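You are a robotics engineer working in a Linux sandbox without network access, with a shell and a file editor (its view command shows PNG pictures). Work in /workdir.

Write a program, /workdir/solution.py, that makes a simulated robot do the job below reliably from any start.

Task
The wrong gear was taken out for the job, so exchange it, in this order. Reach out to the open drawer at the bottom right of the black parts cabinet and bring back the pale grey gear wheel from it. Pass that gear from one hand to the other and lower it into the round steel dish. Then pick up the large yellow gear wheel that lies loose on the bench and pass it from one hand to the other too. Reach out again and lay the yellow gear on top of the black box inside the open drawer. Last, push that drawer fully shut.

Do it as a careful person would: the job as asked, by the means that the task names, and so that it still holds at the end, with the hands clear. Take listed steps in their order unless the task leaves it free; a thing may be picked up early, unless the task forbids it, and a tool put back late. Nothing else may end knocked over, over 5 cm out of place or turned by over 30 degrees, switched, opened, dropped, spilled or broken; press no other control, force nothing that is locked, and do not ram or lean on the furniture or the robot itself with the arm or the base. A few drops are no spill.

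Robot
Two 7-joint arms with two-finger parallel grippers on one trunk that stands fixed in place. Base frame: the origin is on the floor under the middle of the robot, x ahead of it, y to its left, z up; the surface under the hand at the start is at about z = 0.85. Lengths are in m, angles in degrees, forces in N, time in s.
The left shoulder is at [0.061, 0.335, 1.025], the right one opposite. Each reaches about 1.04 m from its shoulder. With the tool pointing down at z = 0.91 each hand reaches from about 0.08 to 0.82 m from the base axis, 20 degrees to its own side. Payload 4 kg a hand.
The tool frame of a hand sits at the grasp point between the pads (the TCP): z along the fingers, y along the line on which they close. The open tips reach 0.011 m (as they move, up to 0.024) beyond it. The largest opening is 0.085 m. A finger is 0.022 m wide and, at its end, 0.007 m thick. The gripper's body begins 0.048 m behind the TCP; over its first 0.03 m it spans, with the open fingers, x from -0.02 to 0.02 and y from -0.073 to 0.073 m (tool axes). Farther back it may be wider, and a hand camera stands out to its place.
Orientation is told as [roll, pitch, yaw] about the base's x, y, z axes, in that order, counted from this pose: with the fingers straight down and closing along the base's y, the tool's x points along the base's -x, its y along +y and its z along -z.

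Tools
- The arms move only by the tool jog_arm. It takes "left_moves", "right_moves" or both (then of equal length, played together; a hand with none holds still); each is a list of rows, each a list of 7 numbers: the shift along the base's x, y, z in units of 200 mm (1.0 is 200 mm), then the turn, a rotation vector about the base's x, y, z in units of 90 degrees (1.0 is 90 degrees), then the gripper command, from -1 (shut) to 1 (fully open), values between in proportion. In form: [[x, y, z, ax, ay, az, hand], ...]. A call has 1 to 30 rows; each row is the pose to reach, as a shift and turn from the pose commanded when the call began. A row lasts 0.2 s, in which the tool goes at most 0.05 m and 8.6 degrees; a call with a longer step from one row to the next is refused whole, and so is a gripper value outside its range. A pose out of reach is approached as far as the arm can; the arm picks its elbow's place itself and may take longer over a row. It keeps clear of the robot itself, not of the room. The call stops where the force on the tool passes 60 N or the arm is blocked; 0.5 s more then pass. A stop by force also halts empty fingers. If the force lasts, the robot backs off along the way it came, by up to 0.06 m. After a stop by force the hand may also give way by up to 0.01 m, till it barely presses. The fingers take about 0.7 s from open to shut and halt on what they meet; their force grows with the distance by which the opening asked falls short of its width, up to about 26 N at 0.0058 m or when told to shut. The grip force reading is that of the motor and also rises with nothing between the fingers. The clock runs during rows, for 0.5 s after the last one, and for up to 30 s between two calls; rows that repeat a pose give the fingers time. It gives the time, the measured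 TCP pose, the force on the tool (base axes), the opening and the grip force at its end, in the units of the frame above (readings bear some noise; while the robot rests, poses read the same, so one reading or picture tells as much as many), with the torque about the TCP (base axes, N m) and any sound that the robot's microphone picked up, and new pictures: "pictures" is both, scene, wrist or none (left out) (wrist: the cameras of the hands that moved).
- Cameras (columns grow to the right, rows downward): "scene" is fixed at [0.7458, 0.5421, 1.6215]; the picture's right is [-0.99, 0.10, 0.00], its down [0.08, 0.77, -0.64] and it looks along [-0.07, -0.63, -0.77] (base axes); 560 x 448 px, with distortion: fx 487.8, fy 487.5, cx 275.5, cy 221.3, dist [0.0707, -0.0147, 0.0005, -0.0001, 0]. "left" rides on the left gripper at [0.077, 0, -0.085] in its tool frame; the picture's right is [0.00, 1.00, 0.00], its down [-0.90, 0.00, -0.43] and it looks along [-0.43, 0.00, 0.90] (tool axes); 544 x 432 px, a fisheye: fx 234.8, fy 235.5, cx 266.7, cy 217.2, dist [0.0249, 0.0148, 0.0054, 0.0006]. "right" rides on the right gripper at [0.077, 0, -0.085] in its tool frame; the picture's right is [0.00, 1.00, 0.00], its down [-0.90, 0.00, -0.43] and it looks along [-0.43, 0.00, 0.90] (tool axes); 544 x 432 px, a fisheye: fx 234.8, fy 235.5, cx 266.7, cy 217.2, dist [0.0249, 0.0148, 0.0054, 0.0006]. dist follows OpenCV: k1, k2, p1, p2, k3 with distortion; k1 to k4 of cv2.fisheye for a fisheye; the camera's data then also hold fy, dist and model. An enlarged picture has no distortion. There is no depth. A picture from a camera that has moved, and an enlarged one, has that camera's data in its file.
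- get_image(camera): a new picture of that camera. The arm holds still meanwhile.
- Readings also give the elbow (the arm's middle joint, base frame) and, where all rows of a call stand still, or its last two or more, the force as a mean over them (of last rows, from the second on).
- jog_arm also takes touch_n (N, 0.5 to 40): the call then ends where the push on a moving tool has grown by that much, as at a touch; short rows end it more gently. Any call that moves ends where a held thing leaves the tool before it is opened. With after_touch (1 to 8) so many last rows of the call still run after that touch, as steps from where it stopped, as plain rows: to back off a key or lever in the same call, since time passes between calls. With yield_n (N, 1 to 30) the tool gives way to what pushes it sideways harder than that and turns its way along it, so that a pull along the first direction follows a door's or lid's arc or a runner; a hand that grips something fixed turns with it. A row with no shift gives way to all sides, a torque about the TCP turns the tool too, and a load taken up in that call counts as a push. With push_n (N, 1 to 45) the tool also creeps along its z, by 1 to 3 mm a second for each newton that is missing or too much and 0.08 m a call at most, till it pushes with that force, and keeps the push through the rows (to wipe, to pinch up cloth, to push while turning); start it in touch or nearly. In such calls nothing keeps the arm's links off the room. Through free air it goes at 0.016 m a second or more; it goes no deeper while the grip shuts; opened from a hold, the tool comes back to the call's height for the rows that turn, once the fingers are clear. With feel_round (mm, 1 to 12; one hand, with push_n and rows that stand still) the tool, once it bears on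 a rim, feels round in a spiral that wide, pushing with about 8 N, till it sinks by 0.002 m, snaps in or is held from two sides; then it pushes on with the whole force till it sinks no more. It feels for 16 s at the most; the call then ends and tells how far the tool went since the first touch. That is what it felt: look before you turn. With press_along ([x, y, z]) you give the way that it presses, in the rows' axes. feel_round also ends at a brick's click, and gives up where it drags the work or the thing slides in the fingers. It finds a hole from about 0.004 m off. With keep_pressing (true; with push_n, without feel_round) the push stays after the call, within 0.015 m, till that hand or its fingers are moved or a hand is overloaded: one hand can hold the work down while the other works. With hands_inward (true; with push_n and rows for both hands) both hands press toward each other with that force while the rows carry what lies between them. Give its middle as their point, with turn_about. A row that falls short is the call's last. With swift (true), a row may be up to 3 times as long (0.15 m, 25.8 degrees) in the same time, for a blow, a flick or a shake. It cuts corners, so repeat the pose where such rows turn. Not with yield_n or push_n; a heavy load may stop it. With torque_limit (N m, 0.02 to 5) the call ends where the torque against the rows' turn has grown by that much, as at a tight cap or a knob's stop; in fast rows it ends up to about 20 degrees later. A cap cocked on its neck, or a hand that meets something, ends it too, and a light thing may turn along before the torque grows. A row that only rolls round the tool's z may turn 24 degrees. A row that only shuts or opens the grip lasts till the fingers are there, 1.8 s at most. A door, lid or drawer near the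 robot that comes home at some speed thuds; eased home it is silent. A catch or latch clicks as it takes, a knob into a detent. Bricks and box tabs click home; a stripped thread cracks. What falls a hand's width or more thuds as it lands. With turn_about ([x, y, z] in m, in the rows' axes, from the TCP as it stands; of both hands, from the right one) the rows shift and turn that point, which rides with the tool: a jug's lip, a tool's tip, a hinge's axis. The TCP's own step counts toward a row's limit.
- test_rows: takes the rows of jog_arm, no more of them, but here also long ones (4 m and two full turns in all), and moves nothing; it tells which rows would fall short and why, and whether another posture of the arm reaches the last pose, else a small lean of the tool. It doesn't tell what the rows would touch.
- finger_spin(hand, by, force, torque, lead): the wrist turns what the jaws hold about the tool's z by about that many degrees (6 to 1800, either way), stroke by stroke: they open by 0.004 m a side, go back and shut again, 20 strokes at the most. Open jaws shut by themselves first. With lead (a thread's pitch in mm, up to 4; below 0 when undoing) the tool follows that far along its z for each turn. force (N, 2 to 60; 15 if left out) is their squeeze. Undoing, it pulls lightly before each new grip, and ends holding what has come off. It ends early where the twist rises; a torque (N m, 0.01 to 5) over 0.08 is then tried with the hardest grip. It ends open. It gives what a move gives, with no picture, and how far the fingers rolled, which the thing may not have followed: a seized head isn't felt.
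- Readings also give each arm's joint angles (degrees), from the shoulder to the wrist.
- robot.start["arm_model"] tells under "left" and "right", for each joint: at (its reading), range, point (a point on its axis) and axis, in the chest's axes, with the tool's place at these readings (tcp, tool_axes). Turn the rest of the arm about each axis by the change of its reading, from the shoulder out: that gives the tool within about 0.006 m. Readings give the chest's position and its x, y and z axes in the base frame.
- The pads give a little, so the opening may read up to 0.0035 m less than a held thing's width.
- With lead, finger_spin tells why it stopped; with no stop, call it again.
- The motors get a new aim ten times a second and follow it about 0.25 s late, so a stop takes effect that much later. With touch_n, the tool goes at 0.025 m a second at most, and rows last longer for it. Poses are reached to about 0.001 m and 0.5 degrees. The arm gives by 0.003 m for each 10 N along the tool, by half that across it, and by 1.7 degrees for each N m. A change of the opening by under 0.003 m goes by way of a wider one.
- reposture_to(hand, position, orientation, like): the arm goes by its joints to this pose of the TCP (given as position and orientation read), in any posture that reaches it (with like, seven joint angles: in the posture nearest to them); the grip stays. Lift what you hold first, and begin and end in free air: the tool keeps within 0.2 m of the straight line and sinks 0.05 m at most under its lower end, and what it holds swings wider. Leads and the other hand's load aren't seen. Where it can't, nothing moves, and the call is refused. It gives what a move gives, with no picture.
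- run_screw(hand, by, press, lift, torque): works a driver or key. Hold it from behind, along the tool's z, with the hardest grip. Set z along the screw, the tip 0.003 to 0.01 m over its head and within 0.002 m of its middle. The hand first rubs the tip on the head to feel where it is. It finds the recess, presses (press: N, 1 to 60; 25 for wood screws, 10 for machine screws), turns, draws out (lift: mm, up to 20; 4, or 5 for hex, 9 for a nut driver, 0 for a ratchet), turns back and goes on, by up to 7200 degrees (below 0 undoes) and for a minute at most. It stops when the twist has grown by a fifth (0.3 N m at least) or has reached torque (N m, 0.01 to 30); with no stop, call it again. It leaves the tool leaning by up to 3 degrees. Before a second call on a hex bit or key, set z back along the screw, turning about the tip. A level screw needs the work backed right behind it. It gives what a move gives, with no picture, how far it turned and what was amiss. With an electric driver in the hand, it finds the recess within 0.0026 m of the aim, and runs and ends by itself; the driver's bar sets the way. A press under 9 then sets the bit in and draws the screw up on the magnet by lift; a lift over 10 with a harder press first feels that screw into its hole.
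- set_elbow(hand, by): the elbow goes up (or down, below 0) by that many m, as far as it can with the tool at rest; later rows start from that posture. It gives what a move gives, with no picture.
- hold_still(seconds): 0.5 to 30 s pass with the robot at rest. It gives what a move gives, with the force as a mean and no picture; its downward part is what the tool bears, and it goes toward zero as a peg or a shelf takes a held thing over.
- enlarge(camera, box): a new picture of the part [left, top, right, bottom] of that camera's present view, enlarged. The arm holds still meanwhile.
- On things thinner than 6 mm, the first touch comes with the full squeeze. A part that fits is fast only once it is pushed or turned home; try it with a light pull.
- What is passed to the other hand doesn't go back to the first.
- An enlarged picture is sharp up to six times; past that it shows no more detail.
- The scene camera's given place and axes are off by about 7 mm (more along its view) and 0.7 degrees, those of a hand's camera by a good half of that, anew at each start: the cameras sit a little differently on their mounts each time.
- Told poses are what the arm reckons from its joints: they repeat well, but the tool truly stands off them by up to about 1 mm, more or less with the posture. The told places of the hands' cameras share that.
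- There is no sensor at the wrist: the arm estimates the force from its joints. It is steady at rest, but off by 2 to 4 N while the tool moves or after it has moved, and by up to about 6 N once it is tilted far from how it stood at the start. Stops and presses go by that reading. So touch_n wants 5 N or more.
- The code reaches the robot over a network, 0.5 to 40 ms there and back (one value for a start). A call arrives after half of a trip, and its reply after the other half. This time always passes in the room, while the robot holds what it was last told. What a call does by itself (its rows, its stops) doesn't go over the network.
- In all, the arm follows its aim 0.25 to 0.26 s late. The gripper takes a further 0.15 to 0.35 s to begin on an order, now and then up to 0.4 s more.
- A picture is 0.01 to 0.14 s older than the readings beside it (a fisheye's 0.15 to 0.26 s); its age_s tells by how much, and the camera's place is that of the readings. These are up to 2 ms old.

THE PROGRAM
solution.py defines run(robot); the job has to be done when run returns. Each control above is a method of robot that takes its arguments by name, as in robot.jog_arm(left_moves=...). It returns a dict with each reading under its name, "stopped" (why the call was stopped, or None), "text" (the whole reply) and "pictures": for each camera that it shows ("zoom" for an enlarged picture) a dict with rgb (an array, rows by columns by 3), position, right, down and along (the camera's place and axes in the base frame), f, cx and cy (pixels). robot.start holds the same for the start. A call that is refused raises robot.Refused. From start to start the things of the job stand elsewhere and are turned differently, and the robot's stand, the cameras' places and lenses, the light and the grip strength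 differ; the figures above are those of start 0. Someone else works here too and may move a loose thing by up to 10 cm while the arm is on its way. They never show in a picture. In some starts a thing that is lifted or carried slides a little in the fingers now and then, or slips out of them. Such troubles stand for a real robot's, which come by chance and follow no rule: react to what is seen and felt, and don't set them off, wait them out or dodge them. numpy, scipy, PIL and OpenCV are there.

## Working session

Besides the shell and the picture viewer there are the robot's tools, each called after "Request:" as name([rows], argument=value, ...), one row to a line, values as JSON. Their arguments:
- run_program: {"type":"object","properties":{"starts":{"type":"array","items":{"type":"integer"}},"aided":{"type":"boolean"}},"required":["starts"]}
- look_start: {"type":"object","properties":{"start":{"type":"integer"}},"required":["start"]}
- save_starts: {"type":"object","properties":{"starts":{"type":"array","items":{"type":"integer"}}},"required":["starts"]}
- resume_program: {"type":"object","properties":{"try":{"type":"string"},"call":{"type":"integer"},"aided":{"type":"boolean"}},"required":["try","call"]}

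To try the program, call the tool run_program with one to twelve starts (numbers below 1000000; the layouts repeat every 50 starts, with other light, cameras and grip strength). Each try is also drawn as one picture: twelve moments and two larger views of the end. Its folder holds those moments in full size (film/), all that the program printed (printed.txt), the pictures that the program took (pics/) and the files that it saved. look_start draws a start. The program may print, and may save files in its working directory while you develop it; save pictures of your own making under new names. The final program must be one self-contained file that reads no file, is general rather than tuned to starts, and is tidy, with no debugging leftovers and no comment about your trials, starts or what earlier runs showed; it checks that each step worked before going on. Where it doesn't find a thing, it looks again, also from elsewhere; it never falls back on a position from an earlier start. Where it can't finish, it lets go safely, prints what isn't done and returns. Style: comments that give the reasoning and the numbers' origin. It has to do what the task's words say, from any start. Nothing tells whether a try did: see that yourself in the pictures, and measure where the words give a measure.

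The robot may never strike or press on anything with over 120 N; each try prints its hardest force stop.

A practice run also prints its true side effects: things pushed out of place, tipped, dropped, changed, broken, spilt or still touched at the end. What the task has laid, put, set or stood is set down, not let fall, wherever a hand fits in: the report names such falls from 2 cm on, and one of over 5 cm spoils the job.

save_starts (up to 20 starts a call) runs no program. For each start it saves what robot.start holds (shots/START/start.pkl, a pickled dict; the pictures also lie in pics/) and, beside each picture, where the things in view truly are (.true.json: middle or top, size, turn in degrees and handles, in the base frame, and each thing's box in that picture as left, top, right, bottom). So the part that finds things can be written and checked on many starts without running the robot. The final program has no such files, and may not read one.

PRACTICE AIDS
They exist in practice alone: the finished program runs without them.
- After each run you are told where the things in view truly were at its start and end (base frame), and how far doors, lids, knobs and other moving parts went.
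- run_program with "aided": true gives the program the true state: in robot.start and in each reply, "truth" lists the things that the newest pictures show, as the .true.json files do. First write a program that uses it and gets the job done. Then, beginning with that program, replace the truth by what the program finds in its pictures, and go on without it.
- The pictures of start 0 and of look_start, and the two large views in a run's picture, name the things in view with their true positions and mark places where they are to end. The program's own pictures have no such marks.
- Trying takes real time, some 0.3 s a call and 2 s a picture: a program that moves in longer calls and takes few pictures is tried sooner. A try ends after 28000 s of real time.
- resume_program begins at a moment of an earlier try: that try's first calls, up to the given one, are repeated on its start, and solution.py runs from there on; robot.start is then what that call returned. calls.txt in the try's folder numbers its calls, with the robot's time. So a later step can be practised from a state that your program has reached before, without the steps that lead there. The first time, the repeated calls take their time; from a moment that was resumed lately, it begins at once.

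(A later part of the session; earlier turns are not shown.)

```bash
cd /workdir/dev && cat p1_base.py p3_plan.py
```

```text
"""Exchange two gear wheels between a cabinet drawer, a steel dish and the bench.

Lengths are in m, angles in degrees; poses are 4x4 matrices in the base frame.

Both gears are gripped by the rim. A gear passed between hands that face each
other arrives upside down. That does no harm in the dish, where the hand has to
come straight down, so the grey gear is passed that way. The yellow gear is to
lie hub up as it did before, so the second hand takes it from the side, in the
gear's own plane, and lays it down edge first.
"""
import itertools
from collections import namedtuple

import cv2
import numpy as np
from scipy import ndimage, optimize, signal
from scipy.spatial.transform import Rotation

# ---------------------------------------------------------------- the things
# Sizes are measured from enlarged pictures and by touch. No place is assumed.

BENCH = 0.85                    # height of the bench top, from the robot's description
Gear = namedtuple("Gear", "name diameter disc teeth")   # disc: thickness without the hub
GREY = Gear("grey gear", 0.0478, 0.007, 33)
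YELLOW = Gear("yellow gear", 0.0337, 0.006, 23)
HUB_HEIGHT, HUB_RADIUS, BORE_RADIUS = 0.004, 0.0045, 0.0015     # the hub is on one side only
DISH_RIM, DISH_RIM_RADIUS = BENCH + 0.035, 0.051
DISH_FLOOR, DISH_FLOOR_RADIUS = BENCH + 0.004, 0.043
BOX_TOP, BOX_DEPTH, BOX_WIDTH = BENCH + 0.048, 0.056, 0.092
# The drawer's frame sits in the middle of the box's top, with x into the cabinet.
DRAWER_FRONT, DRAWER_TRAVEL = -0.041, 0.115
DRAWER_SOLIDS = [               # (low corner, high corner) in that frame
    ((-0.056, -0.066, -0.03), (-0.040, 0.066, 0.021)),      # front wall with its lip
    ((-0.043, -0.075, -0.03), (0.075, -0.061, 0.021)),      # side walls
    ((-0.043, 0.061, -0.03), (0.075, 0.075, 0.021)),
    ((0.060, -0.080, -0.05), (0.250, 0.450, 0.400)),        # cabinet, with the other drawers' lips
]

# ----------------------------------------------------------------- the robot

SIDE = {"left": 1, "right": -1}
FULL_OPEN = 0.085
PAD_HALF = 0.011                # half the width of a finger
WRIST_BACK = 0.3095             # wrist centre behind the TCP, from the arm model
EASY_REACH, FULL_REACH = 0.700, 0.733   # shoulder to wrist; a straight arm spans 0.735
FINGER_PLAY = 0.012             # opening beyond a gear's diameter: four times the error of a sighting each side
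HOVER = 0.10                    # height over the work at which long moves begin and end
CLOSE = 0.04                    # height for the last look: just above the dish's rim and the drawer's walls
UP = np.array([0.0, 0.0, 1.0])
TOOL_DOWN = np.diag([-1.0, 1.0, -1.0])  # tool axes at a told orientation of zero


class Trouble(Exception):
    """A step can't be done."""


class Lost(Trouble):
    """A gear isn't where it should be, which a fresh look and another go may mend."""


# ------------------------------------------------------------------ geometry

def unit(vector):
    return vector / np.linalg.norm(vector, axis=-1, keepdims=True)


def turn(axis, degrees):
    return Rotation.from_rotvec(np.radians(degrees) * np.asarray(axis, float)).as_matrix()


def turn_between(first, second):
    """Rotation vector (radians, base axes) from one pose's axes to another's."""
    return Rotation.from_matrix(second[:3, :3] @ first[:3, :3].T).as_rotvec()


def frame(place=(0, 0, 0), axes=np.eye(3)):
    pose = np.eye(4)
    pose[:3, :3], pose[:3, 3] = axes, place
    return pose


def shifted(pose, by):
    return frame(pose[:3, 3] + by, pose[:3, :3])


def into(pose, points):
    """Points given in a frame, expressed in the frame's parent."""
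    return np.asarray(points, float) @ pose[:3, :3].T + pose[:3, 3]


def apart(first, second):
    """Distance between two places, seen from above."""
    return float(np.linalg.norm(np.asarray(first)[:2] - np.asarray(second)[:2]))


def tool_axes(heading, lean):
    """Fingers pointing down and `lean` degrees towards `heading`, pads upright.

    The camera is then on the upper side, where it looks down on the work and
    stays clear of the bench.
    """
    return turn(UP, heading) @ turn([0, 1, 0], -lean) @ np.diag([1.0, -1.0, -1.0])


def tip_reach(opening):
    """How far the fingertips stand beyond the TCP.

    The fingers swing on 57.5 mm links, which gives the stated 0.011 when open
    and 0.024 when shut.
    """
    return np.sqrt(0.0575 ** 2 - (opening / 2 - 0.0055) ** 2) - 0.033


def hand_points(opening):
    """Points over the outer edges of a hand (tool frame), for clearance checks."""
    tip, inner = tip_reach(opening), opening / 2
    edges = []
    for x, y in itertools.product((-1, 1), repeat=2):
        edges += [(np.multiply(a, (x, y, 1)), np.multiply(b, (x, y, 1))) for a, b in (
            ((PAD_HALF, inner, tip), (PAD_HALF, inner, tip - 0.038)),               # pad
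            ((PAD_HALF, inner + 0.008, tip), (PAD_HALF, inner + 0.008, tip - 0.033)),
            ((0.0135, inner + 0.008, tip - 0.033), (0.0135, inner + 0.031, tip - 0.047)),
            ((0.0135, inner + 0.031, tip - 0.047), (0.0135, 0.070, -0.075)),        # outer links
            ((0.0195, inner + 0.014, tip - 0.039), (0.0195, 0.020, -0.078)),        # inner link
            ((0.0195, inner + 0.002, tip - 0.039), (0.0195, 0.007, -0.078)),
            ((0.046, 0.0, -0.078), (0.046, 0.0, -WRIST_BACK)),                      # wrist
            ((0.033, 0.033, -0.078), (0.033, 0.033, -WRIST_BACK)),
            ((0.0, 0.046, -0.078), (0.0, 0.046, -WRIST_BACK)))]
    for y in (-0.02, 0.02):
        edges += [((-0.055, y, -0.075), (-0.055, y, -0.115)),                       # block
                  ((0.090, y, -0.072), (0.103, y, -0.100)),                         # camera
                  ((0.090, y, -0.072), (0.046, y, -0.090)),
                  ((0.085, 2 * y, -0.135), (0.085, 2 * y, -0.165))]                 # wrist's housing
    return np.vstack([np.linspace(a, b, 9) for a, b in edges])


# -------------------------------------------------------------------- motion

class Arm:
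    """One arm: its kinematics, its readings and its moves."""

    def __init__(self, robot, name, readings):
        self.robot, self.name, self.readings = robot, name, readings
        self.side = SIDE[name]
        model = robot.start["arm_model"][name]
        self.chest = frame(readings["chest position"], np.array(readings["chest axes"]).T)
        self.zero, self.limits = np.array(model["at"]), np.array(model["range"])
        self.axes, self.pivots = unit(np.array(model["axis"])), np.array(model["point"])
        self.tcp = frame(model["tcp"], Rotation.from_matrix(np.array(model["tool_axes"]).T).as_matrix())
        self.shoulder = into(self.chest, self.pivots[1])
        self.aim = self.pose            # the commanded pose, from which rows count
        self.opening = FULL_OPEN        # the commanded opening
        self.holding = None             # the Gear in its fingers
        self.hold = None                # the grip on it

    @property
    def pose(self):
        told = Rotation.from_euler("xyz", self.readings[self.name + "_orientation"], degrees=True)
        return frame(self.readings[self.name + "_position"], told.as_matrix() @ TOOL_DOWN)

    @property
    def width(self):
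        return self.readings[self.name + "_grip_width"]

    @property
    def joints(self):
        return np.array(self.readings[self.name + "_joint angles"])

    def stretch(self, pose):
        """Distance from the shoulder to the wrist for this tool pose."""
        return np.linalg.norm(pose[:3, 3] - WRIST_BACK * pose[:3, 2] - self.shoulder)

    def forward(self, joints):
        """Tool pose, and every joint's point and axis."""
        chain, points, axes = self.chest, [], []
        turns = Rotation.from_rotvec(self.axes * np.radians(joints - self.zero)[:, None]).as_matrix()
        for axis, pivot, turned in zip(self.axes, self.pivots, turns):
            points.append(into(chain, pivot))
            axes.append(chain[:3, :3] @ axis)
            chain = chain @ frame(pivot - turned @ pivot, turned)
        return chain @ self.tcp, np.array(points), np.array(axes)

    def posture(self, pose):
        """Joint angles for a pose, or None if there are none.

        Always the same family: elbow up and 30 degrees outwards, shoulder and
        wrist bent forwards. Left to itself the arm drifts towards its joint
        limits over a series of large turns.
        """
        if self.stretch(pose) > FULL_REACH:
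            return None
        line = unit(pose[:3, 3] - WRIST_BACK * pose[:3, 2] - self.shoulder)
        across = turn(line, -30 * self.side) @ unit(np.cross(UP, line))
        joints = np.array([-20.0, 30, -30, 80, 0, 70, 0])
        for _ in range(80):
            now, points, axes = self.forward(joints)
            # 0.3 m per radian weighs turns against shifts.
            error = np.r_[pose[:3, 3] - now[:3, 3], 0.3 * turn_between(now, pose),
                          (self.shoulder - points[3]) @ across]
            if np.linalg.norm(error[:6]) < 5e-4 and abs(error[6]) < 0.02:
                break
            swing = np.cross(axes, points[3] - points) @ across * (np.arange(7) < 3)
            slopes = np.vstack([np.cross(axes, now[:3, 3] - points).T, 0.3 * axes.T, swing])
            step = np.degrees(np.linalg.solve(slopes.T @ slopes + 1e-5 * np.eye(7), slopes.T @ error))
            joints += step * min(1.0, 20 / np.abs(step).max())
            joints[3] = np.clip(joints[3], *self.limits[3])
            for bend in (1, 5):         # a joint bent backwards has a twin that is bent forwards
                if joints[bend] < 0:
                    joints[bend - 1:bend + 2] += 180, -2 * joints[bend], 180
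            joints = (joints + 180) % 360 - 180
        else:
            return None
        return joints if self.slack(joints) > 0 else None

    def slack(self, joints):
        """Degrees left to the nearest joint limit."""
        return min((joints - self.limits[:, 0]).min(), (self.limits[:, 1] - joints).min())

    def note(self, reply):
        """Keep the readings of a reply; says whether the call ran to its end."""
        self.readings.update(reply)
        if reply["stopped"]:
            self.aim = self.pose
        if self.holding and not self.spans(self.holding):
            gear, self.holding = self.holding, None
            raise Lost(f"the {gear.name} slipped from the {self.name} hand")
        return not reply["stopped"]

    def spans(self, gear):
        """Whether the fingers stand as on this gear's rim; the pads give by up to 3.5 mm."""
        return -0.006 < self.width - gear.diameter < 0.003

    def wait(self, seconds=0.5):
        self.note(self.robot.hold_still(seconds=seconds))

    def jog(self, goal, step=0.035, **options):
        """Go straight to a pose in rows of `step`; says whether it got through unstopped."""
        begin, turned = self.aim, turn_between(self.aim, goal)
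        way = goal[:3, 3] - begin[:3, 3]
        count = int(max(np.linalg.norm(way) / step, np.degrees(np.linalg.norm(turned)) / 7)) + 1
        for done in range(0, count, 25):
            shares = np.arange(1, min(25, count - done) + 1) / count
            rows = [[*(way * share / 0.2), *(turned * share / (np.pi / 2)), 2 * self.opening / FULL_OPEN - 1]
                    for share in shares]
            self.aim = frame(self.aim[:3, 3] + way * shares[-1],
                             Rotation.from_rotvec(turned * shares[-1]).as_matrix() @ self.aim[:3, :3])
            if not self.note(self.robot.jog_arm(**{self.name + "_moves": np.array(rows).tolist()}, **options)):
                return False
        return True

    def go(self, goal, step=0.035):
        """A straight move through free air, checked for having arrived."""
        for _ in range(2):              # a gear that slides in the fingers may end a call early
            self.jog(goal, step)
            if np.linalg.norm(self.pose[:3, 3] - goal[:3, 3]) < 0.006:
                return
            self.aim = self.pose
        raise Trouble(f"the {self.name} hand didn't get to {goal[:3, 3].round(3)}")

    def settle(self, goal):
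        """Take out the millimetre that joint friction leaves after a move."""
        miss = goal[:3, 3] - self.pose[:3, 3]
        if np.linalg.norm(miss) > 0.0007:
            self.jog(shifted(self.aim, miss))

    def grip(self, opening):
        self.opening = float(np.clip(opening, 0, FULL_OPEN))
        self.jog(self.aim)

    def travel(self, goal, depth=0):
        """A long move by the joints, which ends in the posture of `posture`.

        Joint moves bow away from the straight line; one that would bow by over
        3 cm is split at its middle.
        """
        joints = self.posture(goal)
        if joints is None:
            raise Trouble(f"the {self.name} hand can't reach {goal[:3, 3].round(3)}")
        middle = self.forward((self.joints + joints) / 2)[0]
        straight = frame((self.pose[:3, 3] + goal[:3, 3]) / 2, middle[:3, :3])
        bow = np.linalg.norm(middle[:3, 3] - straight[:3, 3])
        if bow > 0.03 and depth < 3 and self.posture(straight) is not None:
            self.travel(straight, depth + 1)
            self.travel(goal, depth + 1)
            return
        told = Rotation.from_matrix(goal[:3, :3] @ TOOL_DOWN).as_euler("xyz", degrees=True)
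        try:
            reply = self.robot.reposture_to(hand=self.name, position=goal[:3, 3].tolist(),
                                            orientation=told.tolist(), like=joints.tolist())
        except self.robot.Refused:
            self.go(goal)
            return
        self.aim = goal
        if not self.note(reply):
            self.go(goal)


# --------------------------------------------------------------------- grips
# A grip is the gear's pose in the tool frame. The gear's own frame sits in the
# middle of its disc, with z out of the face that the hand's camera sees and y
# along the line on which the fingers close.

def tip_grip(gear, lean, beyond=0.0):
    """The grip on a level gear of a leaning hand whose pads reach `beyond` below the disc.

    The rim meets the pads in the middle of the corner that dips into the disc's height.
    """
    angle, depth = np.radians(lean), gear.disc / 2 + beyond
    ahead = min(depth / max(np.tan(angle), 1e-6), 2 * PAD_HALF * np.cos(angle))
    axes = tool_axes(0, lean).T
    corner = np.array([-PAD_HALF, 0, tip_reach(gear.diameter)])
    return frame(corner + axes @ [(ahead - depth * np.tan(angle)) / 2, 0, depth], axes)


def side_grip(gear):
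    """The grip of a hand that lies in the gear's plane, its tips 9 mm past the middle."""
    return frame([0, 0, tip_reach(gear.diameter) - 0.009], tool_axes(0, 90).T)


def resting(gear, grip, axes, spot):
    """The tool pose at which the gear, or a fingertip, meets the surface at `spot`.

    A tilted gear swings down about its lowest edge when let go, which is allowed for.
    """
    centre, normal = axes @ grip[:3, 3], axes @ grip[:3, 2]
    slope, radius = np.linalg.norm(normal[:2]), gear.diameter / 2
    lowest = min(centre[2] - radius * slope - gear.disc / 2 * abs(normal[2]),
                 axes[2, 2] * tip_reach(gear.diameter) - abs(axes[2, 0]) * PAD_HALF)
    swing = normal[:2] * (radius * slope / (1 + abs(normal[2])) + gear.disc / 2)
    return frame(spot + np.r_[swing - centre[:2], -lowest], axes)


def raised(pose, height):
    return shifted(pose, height * UP)


def hovering(pose):
    """Above a working pose and 7 cm back, from where the camera sees the work past the fingers."""
    ahead = np.cross(UP, pose[:3, 1])
    return shifted(pose, HOVER * UP - 0.07 * ahead * (1 if ahead @ pose[:3, 2] > -0.1 else -1))


# ------------------------------------------------------------------ planning

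Stance = namedtuple("Stance", "cost pose grip lean")


class Layout:
    """Where the drawer and the dish are, and how a hand best stands among them."""

    def __init__(self):
        self.drawer = None              # the drawer's frame
        self.dish = None                # the middle of the dish's floor

    def levels(self, shape, place=None):
        """The heights at which a thing's foot can be."""
        if shape is DISH or shape is BOX:
            return [DISH_FLOOR if shape is DISH else BOX_TOP]
        in_dish = place is not None and self.dish is not None and apart(place, self.dish) < DISH_RIM_RADIUS
        return [DISH_FLOOR if in_dish else BENCH, BOX_TOP]

    def clearance(self, points):
        """The least gap between these points and the drawer, the cabinet or the dish's wall."""
        local, gaps = into(np.linalg.inv(self.drawer), points), []
        for low, high in DRAWER_SOLIDS:
            outside = np.maximum(low - local, local - high)
            gaps.append(np.linalg.norm(np.maximum(outside, 0), axis=1) + np.minimum(outside.max(axis=1), 0))
        wall = np.interp(points[:, 2], (DISH_FLOOR, DISH_RIM), (DISH_FLOOR_RADIUS, DISH_RIM_RADIUS))
        gaps.append(np.hypot(np.linalg.norm(points[:, :2] - self.dish[:2], axis=1) - wall,
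                             np.maximum(points[:, 2] - DISH_RIM, 0)))
        return np.min(gaps)

    def stance(self, arm, gear, spot, grip_at, leans=range(0, 59, 2), liked=0, headings=range(-90, 91, 5)):
        """The best way for an arm to have a gear rest at `spot`; grip_at gives the grip for a lean.

        The cost is in degrees of the gear's tilt. A stretched arm and a gap of
        under 7 mm weigh heavily, the hand's heading and a lean other than the
        liked one only a little.
        """
        points, options = hand_points(gear.diameter + FINGER_PLAY), []
        for lean in leans:
            grip = grip_at(lean)
            for heading in headings:
                pose = resting(gear, grip, tool_axes(heading, lean), spot)
                if arm.stretch(raised(pose, CLOSE)) < FULL_REACH - 0.004:
                    gap = self.clearance(into(pose, points))
                    cost = (np.degrees(np.arccos(min(1.0, (pose @ grip)[2, 2])))
                            + 0.5 * abs(lean - liked) + 0.3 * abs(heading - np.mean(headings))
                            + 2000 * max(0, arm.stretch(pose) - EASY_REACH)
                            + 8000 * max(0, 0.007 - gap) + 20000 * max(0, 0.003 - gap))
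                    options.append(Stance(cost, pose, grip, lean))
        options.sort(key=lambda option: option.cost)
        feasible = (option for option in options[:60]
                    if all(arm.posture(pose) is not None for pose in (option.pose, hovering(option.pose))))
        return next(feasible, Stance(np.inf, None, None, None))

    def bare_spot(self):
        """A place on the bench that both hands reach, well inside its edges and away from the dish.

        The bench is clear for 0.5 m in front of the drawer and 0.3 m to either side.
        """
        box = self.drawer[:3, 3]
        middle = np.array([min(box[0] - 0.23, 0.58), 0.03 + 0.3 * box[1], BENCH])
        spots = [middle + (x, y, 0) for x in (0, -0.04) for y in (0, -0.04, 0.04, -0.08, 0.08)]
        return max(spots, key=lambda spot: min(apart(spot, self.dish), 0.13))

    def meeting(self, giver, taker, take):
        """The gear's pose for a pass; `take` is the taker's tool pose in the gear's frame.

        The hands come from their own sides and the pair is rolled about the line
        between them, so that the joints have room and the gear stays low, with
        every part of the hands 8 cm up, over the dish and the drawer.
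        """
        tools = np.linalg.inv(giver.hold), take
        across = giver.side * unit(tools[1][:3, 2] - tools[0][:3, 2])
        ahead = sum(tool[:3, 2] + 0.05 * tool[:3, 0] for tool in tools)
        ahead = unit(ahead - across * (ahead @ across))
        options = []
        for roll in range(-90, 91, 15):
            turned = frame(axes=turn([0, 1, 0], roll) @ np.array([ahead, across, np.cross(ahead, across)]))
            lowest = min(into(turned @ tool, hand_points(0.06))[:, 2].min() for tool in tools)
            pose = shifted(turned, self.bare_spot() + (0.08 - lowest) * UP)
            postures = [arm.posture(pose @ tool) for arm, tool in zip((giver, taker), tools)]
            if not any(joints is None for joints in postures):
                strain = sum(3 * max(0, 25 - arm.slack(joints)) + max(0, 25 - joints[5]) + 0.1 * abs(joints[6])
                             for arm, joints in zip((giver, taker), postures))
                options.append((strain - 300 * lowest, pose))
        return min(options, key=lambda option: option[0], default=(np.inf, None))
```

```bash
cd /workdir/dev && cat p4_task.py
```

```text
# ------------------------------------------------------------------- the job

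class Job:
    def __init__(self, robot):
        readings = dict(robot.start)
        self.arms = [Arm(robot, name, readings) for name in ("right", "left")]
        self.layout = Layout()
        self.scene = Camera(robot, self.layout)
        self.eyes = {arm: Camera(robot, self.layout, arm) for arm in self.arms}
        self.undone = ["grey gear into the dish", "yellow gear on to the box", "drawer shut"]

    def do(self):
        self.get_ready()
        self.deliver(GREY)
        self.undone.pop(0)
        self.deliver(YELLOW)
        self.undone.pop(0)
        self.shut_drawer()
        self.undone.pop(0)

    def other(self, arm):
        return self.arms[arm is self.arms[0]]

    def rise(self, arm):
        """Take a low hand straight up out of the dish or the drawer, then back to where long moves begin."""
        if arm.pose[2, 3] < BENCH + HOVER + 0.015:
            arm.jog(raised(arm.pose, CLOSE), 0.015)
            arm.jog(raised(hovering(arm.aim), -CLOSE - 0.02))

    def park(self, arm):
        """Out to its own side, clear of the work and of the scene camera's view."""
        self.rise(arm)
        pose = frame([0.38, 0.45 * arm.side, BENCH + 0.28], tool_axes(0, 10))
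        if np.linalg.norm(arm.pose[:3, 3] - pose[:3, 3]) > 0.01:
            arm.travel(pose)

    # -------------------------------------------------------------- looking

    def lookouts(self, arm):
        """Poses from which a hand's camera overlooks the bench on its own side and in the middle."""
        return [frame([x, y * arm.side, BENCH + 0.25], tool_axes(0, lean))
                for x, y, lean in ((0.5, 0.2, 25), (0.6, 0.03, 45), (0.4, 0.03, 5), (0.6, 0.3, 45))]

    def get_ready(self):
        """Set both hand cameras right, then find the box and the dish."""
        for arm in self.arms:           # apart first, since each hand is about to turn half round
            arm.go(shifted(arm.aim, (0, 0.3 * arm.side - arm.aim[1, 3], 0)))
        for arm in self.arms:
            for pose in self.lookouts(arm):     # the dark fingers need the pale bench behind them
                arm.travel(pose)
                if self.eyes[arm].calibrate():
                    break
            self.park(arm)
        # A dark oblong may be anything; the box is the one by the grey gear.
        gear = self.find(SHAPE_OF[GREY])
        self.note(BOX, self.scene.inspect(BOX, np.r_[gear.place[:2], BOX_TOP], 0.05) or self.find(BOX))
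        self.note(DISH, self.find(DISH))

    def find(self, shape):
        """Look everywhere: with the scene camera, then with each hand's from several places."""
        sighting = self.scene.search(shape)
        for turn_no, arm in itertools.product(range(4), self.arms):
            if not sighting and not arm.holding:
                arm.travel(self.lookouts(arm)[turn_no])
                sighting = self.eyes[arm].search(shape)
                self.park(arm)
        if not sighting:
            raise Trouble(f"the {shape.name} is nowhere to be seen")
        return sighting

    def note(self, shape, sighting):
        """Keep the place of the dish or the box."""
        if shape is DISH:
            self.layout.dish = np.r_[sighting.place[:2], DISH_FLOOR]
        elif shape is BOX:
            self.layout.drawer = frame(np.r_[sighting.place[:2], BOX_TOP], turn(UP, sighting.heading))

    def home_in(self, arm, shape, sighting, plan):
        """Bring a hand to CLOSE over its work, looking twice on the way.

        plan(sighting) makes the Stance. Gives the last Stance and Sighting, or
        None twice if the thing has left its place or isn't at rest.
        """
        eye, stance = self.eyes[arm], plan(sighting)
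        if stance.pose is None:
            raise Trouble(f"the {arm.name} hand can't reach the {shape.name}")
        arm.travel(hovering(stance.pose))
        for spread, tolerance in ((0.04, 0.045), (0.012, 0.004)):   # the scene camera errs by up to 3 cm
            before, sighting = sighting, eye.inspect(shape, sighting.place, spread)
            if sighting is None or apart(sighting.place, before.place) > tolerance:
                return None, None
            self.note(shape, sighting)
            stance = plan(sighting)
            if stance.pose is None:
                return None, None
            if shape is not BOX:        # from close by the hand and its gear hide the box
                arm.go(raised(stance.pose, CLOSE))
        return stance, sighting

    # ------------------------------------------------------------- planning

    def goal(self, gear):
        """The shape of the thing on which a gear is to lie, and the spot on it."""
        return (DISH, self.layout.dish) if gear is GREY else (BOX, self.layout.drawer[:3, 3])

    def picking(self, arm, gear, sighting, **choice):
        beyond = 0.0 if sighting.hub_up else HUB_HEIGHT
        return self.layout.stance(arm, gear, sighting.place, lambda lean: tip_grip(gear, lean, beyond), **choice)

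    def taking(self, arm, gear, flip):
        """How a hand best lays the gear down, with the grip that it has to take for that."""
        # Face to face the pads can go past the disc; 4 mm is the hub, which is below in the dish.
        beyond = HUB_HEIGHT if gear is GREY else 0.002
        return self.layout.stance(arm, gear, self.goal(gear)[1],
                                  lambda lean: tip_grip(gear, lean, beyond) if flip else side_grip(gear))

    # ------------------------------------------------------------- handling

    def deliver(self, gear):
        """Pick a gear up, pass it over and lay it in its place; after a mishap, go on from where it lies."""
        taker = None                    # once it is passed, only this hand touches it
        for _ in range(12):
            try:
                sighting = self.find(SHAPE_OF[gear])
                if taker:
                    self.fetch_again(taker, gear, sighting)
                else:
                    taker = self.fetch_and_pass(gear, sighting)
                if taker and taker.holding:
                    self.park(self.other(taker))
                    self.lay_down(taker)
                    self.park(taker)
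                    return
            except Lost as mishap:
                print(f"Looking again: {mishap}.")
            self.free_hands()
        raise Trouble(f"the {gear.name} keeps getting away")

    def fetch_and_pass(self, gear, sighting):
        """Gives the hand that has the gear in the end, or None if it was only brought nearer."""
        # A hand that leans by over 44 degrees leaves no room for a second one at its side.
        leans = range(0, 45 if gear is YELLOW else 59, 2)
        picks = {arm: self.picking(arm, gear, sighting, leans=leans).cost for arm in self.arms}
        lays = {arm: self.taking(arm, gear, gear is GREY or not sighting.hub_up).cost for arm in self.arms}
        least = min(picks.values()) + min(lays.values())
        if least == np.inf:
            raise Trouble(f"the {gear.name} or its place is out of reach")
        giver = min(self.arms, key=lambda arm: picks[arm] + lays[self.other(arm)])
        if picks[giver] + lays[self.other(giver)] > least + 100:
            # One arm alone reaches both places well. It puts the gear where the other can pick it up.
            self.pick(min(picks, key=picks.get), gear, sighting)
            return None
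        hub_up = self.pick(giver, gear, sighting, leans=leans)
        return self.hand_over(giver, flip=gear is GREY or not hub_up)

    def fetch_again(self, arm, gear, sighting):
        """Pick up a gear that fell after its pass; a yellow one that fell hub down is turned over instead."""
        if gear is GREY or sighting.hub_up:
            hub_up = self.pick(arm, gear, sighting, liked=self.taking(arm, gear, True).lean or 0)
            if gear is YELLOW and not hub_up:
                self.put_aside(arm)
            return
        # The wrist nears the bench at 62 degrees of lean, the camera at 46 the other way. That turns
        # the gear 18 degrees past upright, where 11 are enough for it to settle on its other face.
        steep = self.picking(arm, gear, sighting, leans=[62]).cost < 80
        hub_up = self.pick(arm, gear, sighting, **({"leans": [62]} if steep else {}))
        self.put_aside(arm, **({"leans": [-46], "headings": range(90, 271, 10)} if steep and not hub_up else {}))

    def pick(self, arm, gear, sighting, **choice):
        """Take a gear from where it lies; says whether its hub is up."""
        arm.grip(gear.diameter + 0.02)
        stance, sighting = self.home_in(arm, SHAPE_OF[gear], sighting,
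                                        lambda seen: self.picking(arm, gear, seen, **choice))
        if stance is None:
            raise Lost(f"the {gear.name} has moved")
        arm.opening = gear.diameter + FINGER_PLAY
        arm.go(raised(stance.pose, 0.02), 0.012)
        if not arm.jog(raised(stance.pose, 0.003), 0.005, touch_n=12):
            raise Lost(f"the fingers met something over the {gear.name}")
        arm.settle(raised(stance.pose, 0.003))
        # The disc is thin, so the tips feel for the surface. They stand further out
        # once shut on the gear, and then are to be 0.3 mm off it.
        arm.jog(raised(arm.aim, -0.008), 0.002, touch_n=8)
        swing = (tip_reach(gear.diameter) - tip_reach(arm.opening)) * -stance.pose[2, 2]
        arm.jog(raised(stance.pose, arm.pose[2, 3] - stance.pose[2, 3] + swing + 0.0003))
        arm.grip(0)
        if not arm.spans(gear):
            raise Lost(f"the fingers missed the {gear.name}")
        arm.holding, arm.hold = gear, stance.grip
        arm.go(raised(stance.pose, CLOSE), 0.015)
        arm.go(hovering(stance.pose))
        self.eyes[arm].measure_hold()
        return sighting.hub_up

    def hand_over(self, giver, flip):
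        """Pass the held gear to the other hand, which closes across the giver's fingers; gives that hand."""
        taker, gear = self.other(giver), giver.holding
        grip = self.taking(taker, gear, flip).grip
        if grip is None:
            raise Trouble(f"the {taker.name} hand can't reach the place for the {gear.name}")
        takes = [frame(axes=turn(UP, quarter) @ turn([1, 0, 0], 180 * flip)) @ np.linalg.inv(grip)
                 for quarter in (90, -90)]
        _, meeting, take = min(((*self.layout.meeting(giver, taker, take), take) for take in takes),
                               key=lambda option: option[0])
        if meeting is None:
            raise Trouble("the hands can't meet")

        def short_by(gap):
            return meeting @ shifted(take, -gap * (UP if flip else take[:3, 2]))

        taker.grip(gear.diameter + 0.022)
        giver.travel(meeting @ np.linalg.inv(giver.hold))
        taker.travel(short_by(0.08))
        for _ in range(3):
            taker.go(short_by(0.045))
            self.eyes[giver].measure_hold()
            meeting = giver.pose @ giver.hold
            taker.go(short_by(0.03))
            taker.go(short_by(0), 0.006)
            taker.settle(short_by(0))
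            taker.grip(0)
            if taker.spans(gear):
                break
            taker.grip(gear.diameter + 0.022)
        else:
            taker.go(short_by(0.08))
            raise Lost(f"the {taker.name} hand gets no hold of the {gear.name}")
        giver.holding = None
        giver.grip(gear.diameter + 0.016)
        passed = taker.spans(gear)
        giver.go(shifted(giver.aim, 0.06 * meeting[:3, 2]), 0.015)
        if not passed:
            raise Lost(f"the {gear.name} fell as the {giver.name} hand let go")
        taker.holding, taker.hold = gear, grip
        return taker

    def lay_down(self, arm):
        """Lower the held gear into the dish or on to the box, and see that it lies there."""
        eye, gear = self.eyes[arm], arm.holding

        def plan(_):
            eye.measure_hold()
            return self.layout.stance(arm, gear, self.goal(gear)[1], lambda lean: arm.hold)

        for _ in range(4):
            shape, spot = self.goal(gear)
            stance, _ = self.home_in(arm, shape, Sighting(spot, 0.0, True), plan)
            if stance and self.lower(arm, stance.pose):
                break
            self.rise(arm)
            sighting = eye.search(shape) or self.scene.search(shape)
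            if sighting is None:        # free both cameras for a wider look
                self.free_hands()
                self.note(shape, self.find(shape))
                raise Lost(f"the {shape.name} had moved out of sight")
            self.note(shape, sighting)
        else:
            raise Trouble(f"the way down to the {shape.name} isn't free")
        spot = self.goal(gear)[1]
        seen = eye.inspect(SHAPE_OF[gear], spot, 0.03)
        # 20 mm off the middle a gear still lies flat on the dish's floor, and well inside the box's edge.
        if (seen is None or apart(seen.place, spot) > 0.02 or abs(seen.place[2] - spot[2]) > 0.005
                or gear is YELLOW and not seen.hub_up):
            raise Lost(f"the {gear.name} doesn't lie well at the {shape.name}")

    def lower(self, arm, pose):
        """Go down till the gear or a fingertip touches, let go and draw back; not if something is in the way."""
        opening = arm.width + 0.009
        arm.go(raised(pose, CLOSE))
        if not arm.jog(raised(pose, 0.007), 0.005, touch_n=12):
            return False
        arm.holding = None
        arm.jog(raised(arm.aim, -0.011), 0.002, touch_n=8)
        arm.jog(arm.pose)               # takes the push off
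        arm.grip(opening)
        arm.go(raised(pose, CLOSE), 0.012)
        arm.go(hovering(pose))
        return True

    def put_aside(self, arm, **choice):
        """Set the held gear down on bare bench."""
        self.rise(arm)
        stance = self.layout.stance(arm, arm.holding, self.layout.bare_spot(), lambda lean: arm.hold, **choice)
        if stance.pose is None:
            raise Trouble(f"the {arm.name} hand finds no way to set the {arm.holding.name} down")
        arm.travel(hovering(stance.pose))
        if not self.lower(arm, stance.pose):
            arm.holding = None          # it rests on something already
            arm.grip(arm.width + 0.009)

    def free_hands(self):
        """Empty, open and park both hands, the empty one first."""
        for arm in sorted(self.arms, key=lambda arm: arm.holding is not None):
            try:
                if arm.holding:
                    self.put_aside(arm)
            except Lost as mishap:
                print(f"Meanwhile {mishap}.")
            if arm.opening == 0:
                arm.grip(max(arm.width + 0.009, 0.04))
            self.park(arm)

    # --------------------------------------------------------------- drawer

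    def shut_drawer(self):
        """Push the drawer's front with the shut fingertips till it goes no further."""
        arm = self.arms[int(self.layout.drawer[1, 3] > 0)]
        drawer = self.layout.drawer
        axes = drawer[:3, :3] @ tool_axes(0, 58)

        def pushed(way, up=0.0):
            """The pose in which the tips' front edge has pushed the drawer by `way`."""
            return frame(into(drawer, (DRAWER_FRONT + way, 0, up)) - axes @ (PAD_HALF, 0, tip_reach(0)), axes)

        def reached(pose):
            return (pose[:3, 3] - pushed(0)[:3, 3]) @ drawer[:3, 0]

        arm.grip(0)
        arm.travel(pushed(-0.06, 0.06))
        arm.go(pushed(-0.03), 0.02)
        arm.jog(pushed(DRAWER_TRAVEL - 0.005), 0.005, touch_n=10)
        # The cabinet stands loose and slides from about 10 N on, so the last bit goes in
        # small steps. The tips fall behind their aim by 1 mm for each 3 N; the drawer runs
        # with under 2 N, so 2 mm behind is its stop.
        way = reached(arm.aim)
        while way - reached(arm.pose) < 0.002 and way < DRAWER_TRAVEL + 0.02:
            way += 0.001
            arm.jog(pushed(way))
        travel = reached(arm.pose)
        arm.go(pushed(travel - 0.03), 0.015)
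        arm.go(pushed(-0.03, 0.10))
        self.park(arm)
        if abs(travel - DRAWER_TRAVEL) > 0.008:
            raise Trouble(f"the drawer stopped after {travel:.3f} m")


def run(robot):
    job = Job(robot)
    try:
        job.do()
        print("The gears are exchanged and the drawer is shut.")
    except (Trouble, robot.Refused) as trouble:
        print(f"Stopped: {trouble}. Not done: {'; '.join(job.undone)}.")
        try:
            job.free_hands()
        except (Trouble, robot.Refused) as further:
            print(f"The hands aren't parked: {further}.")
```

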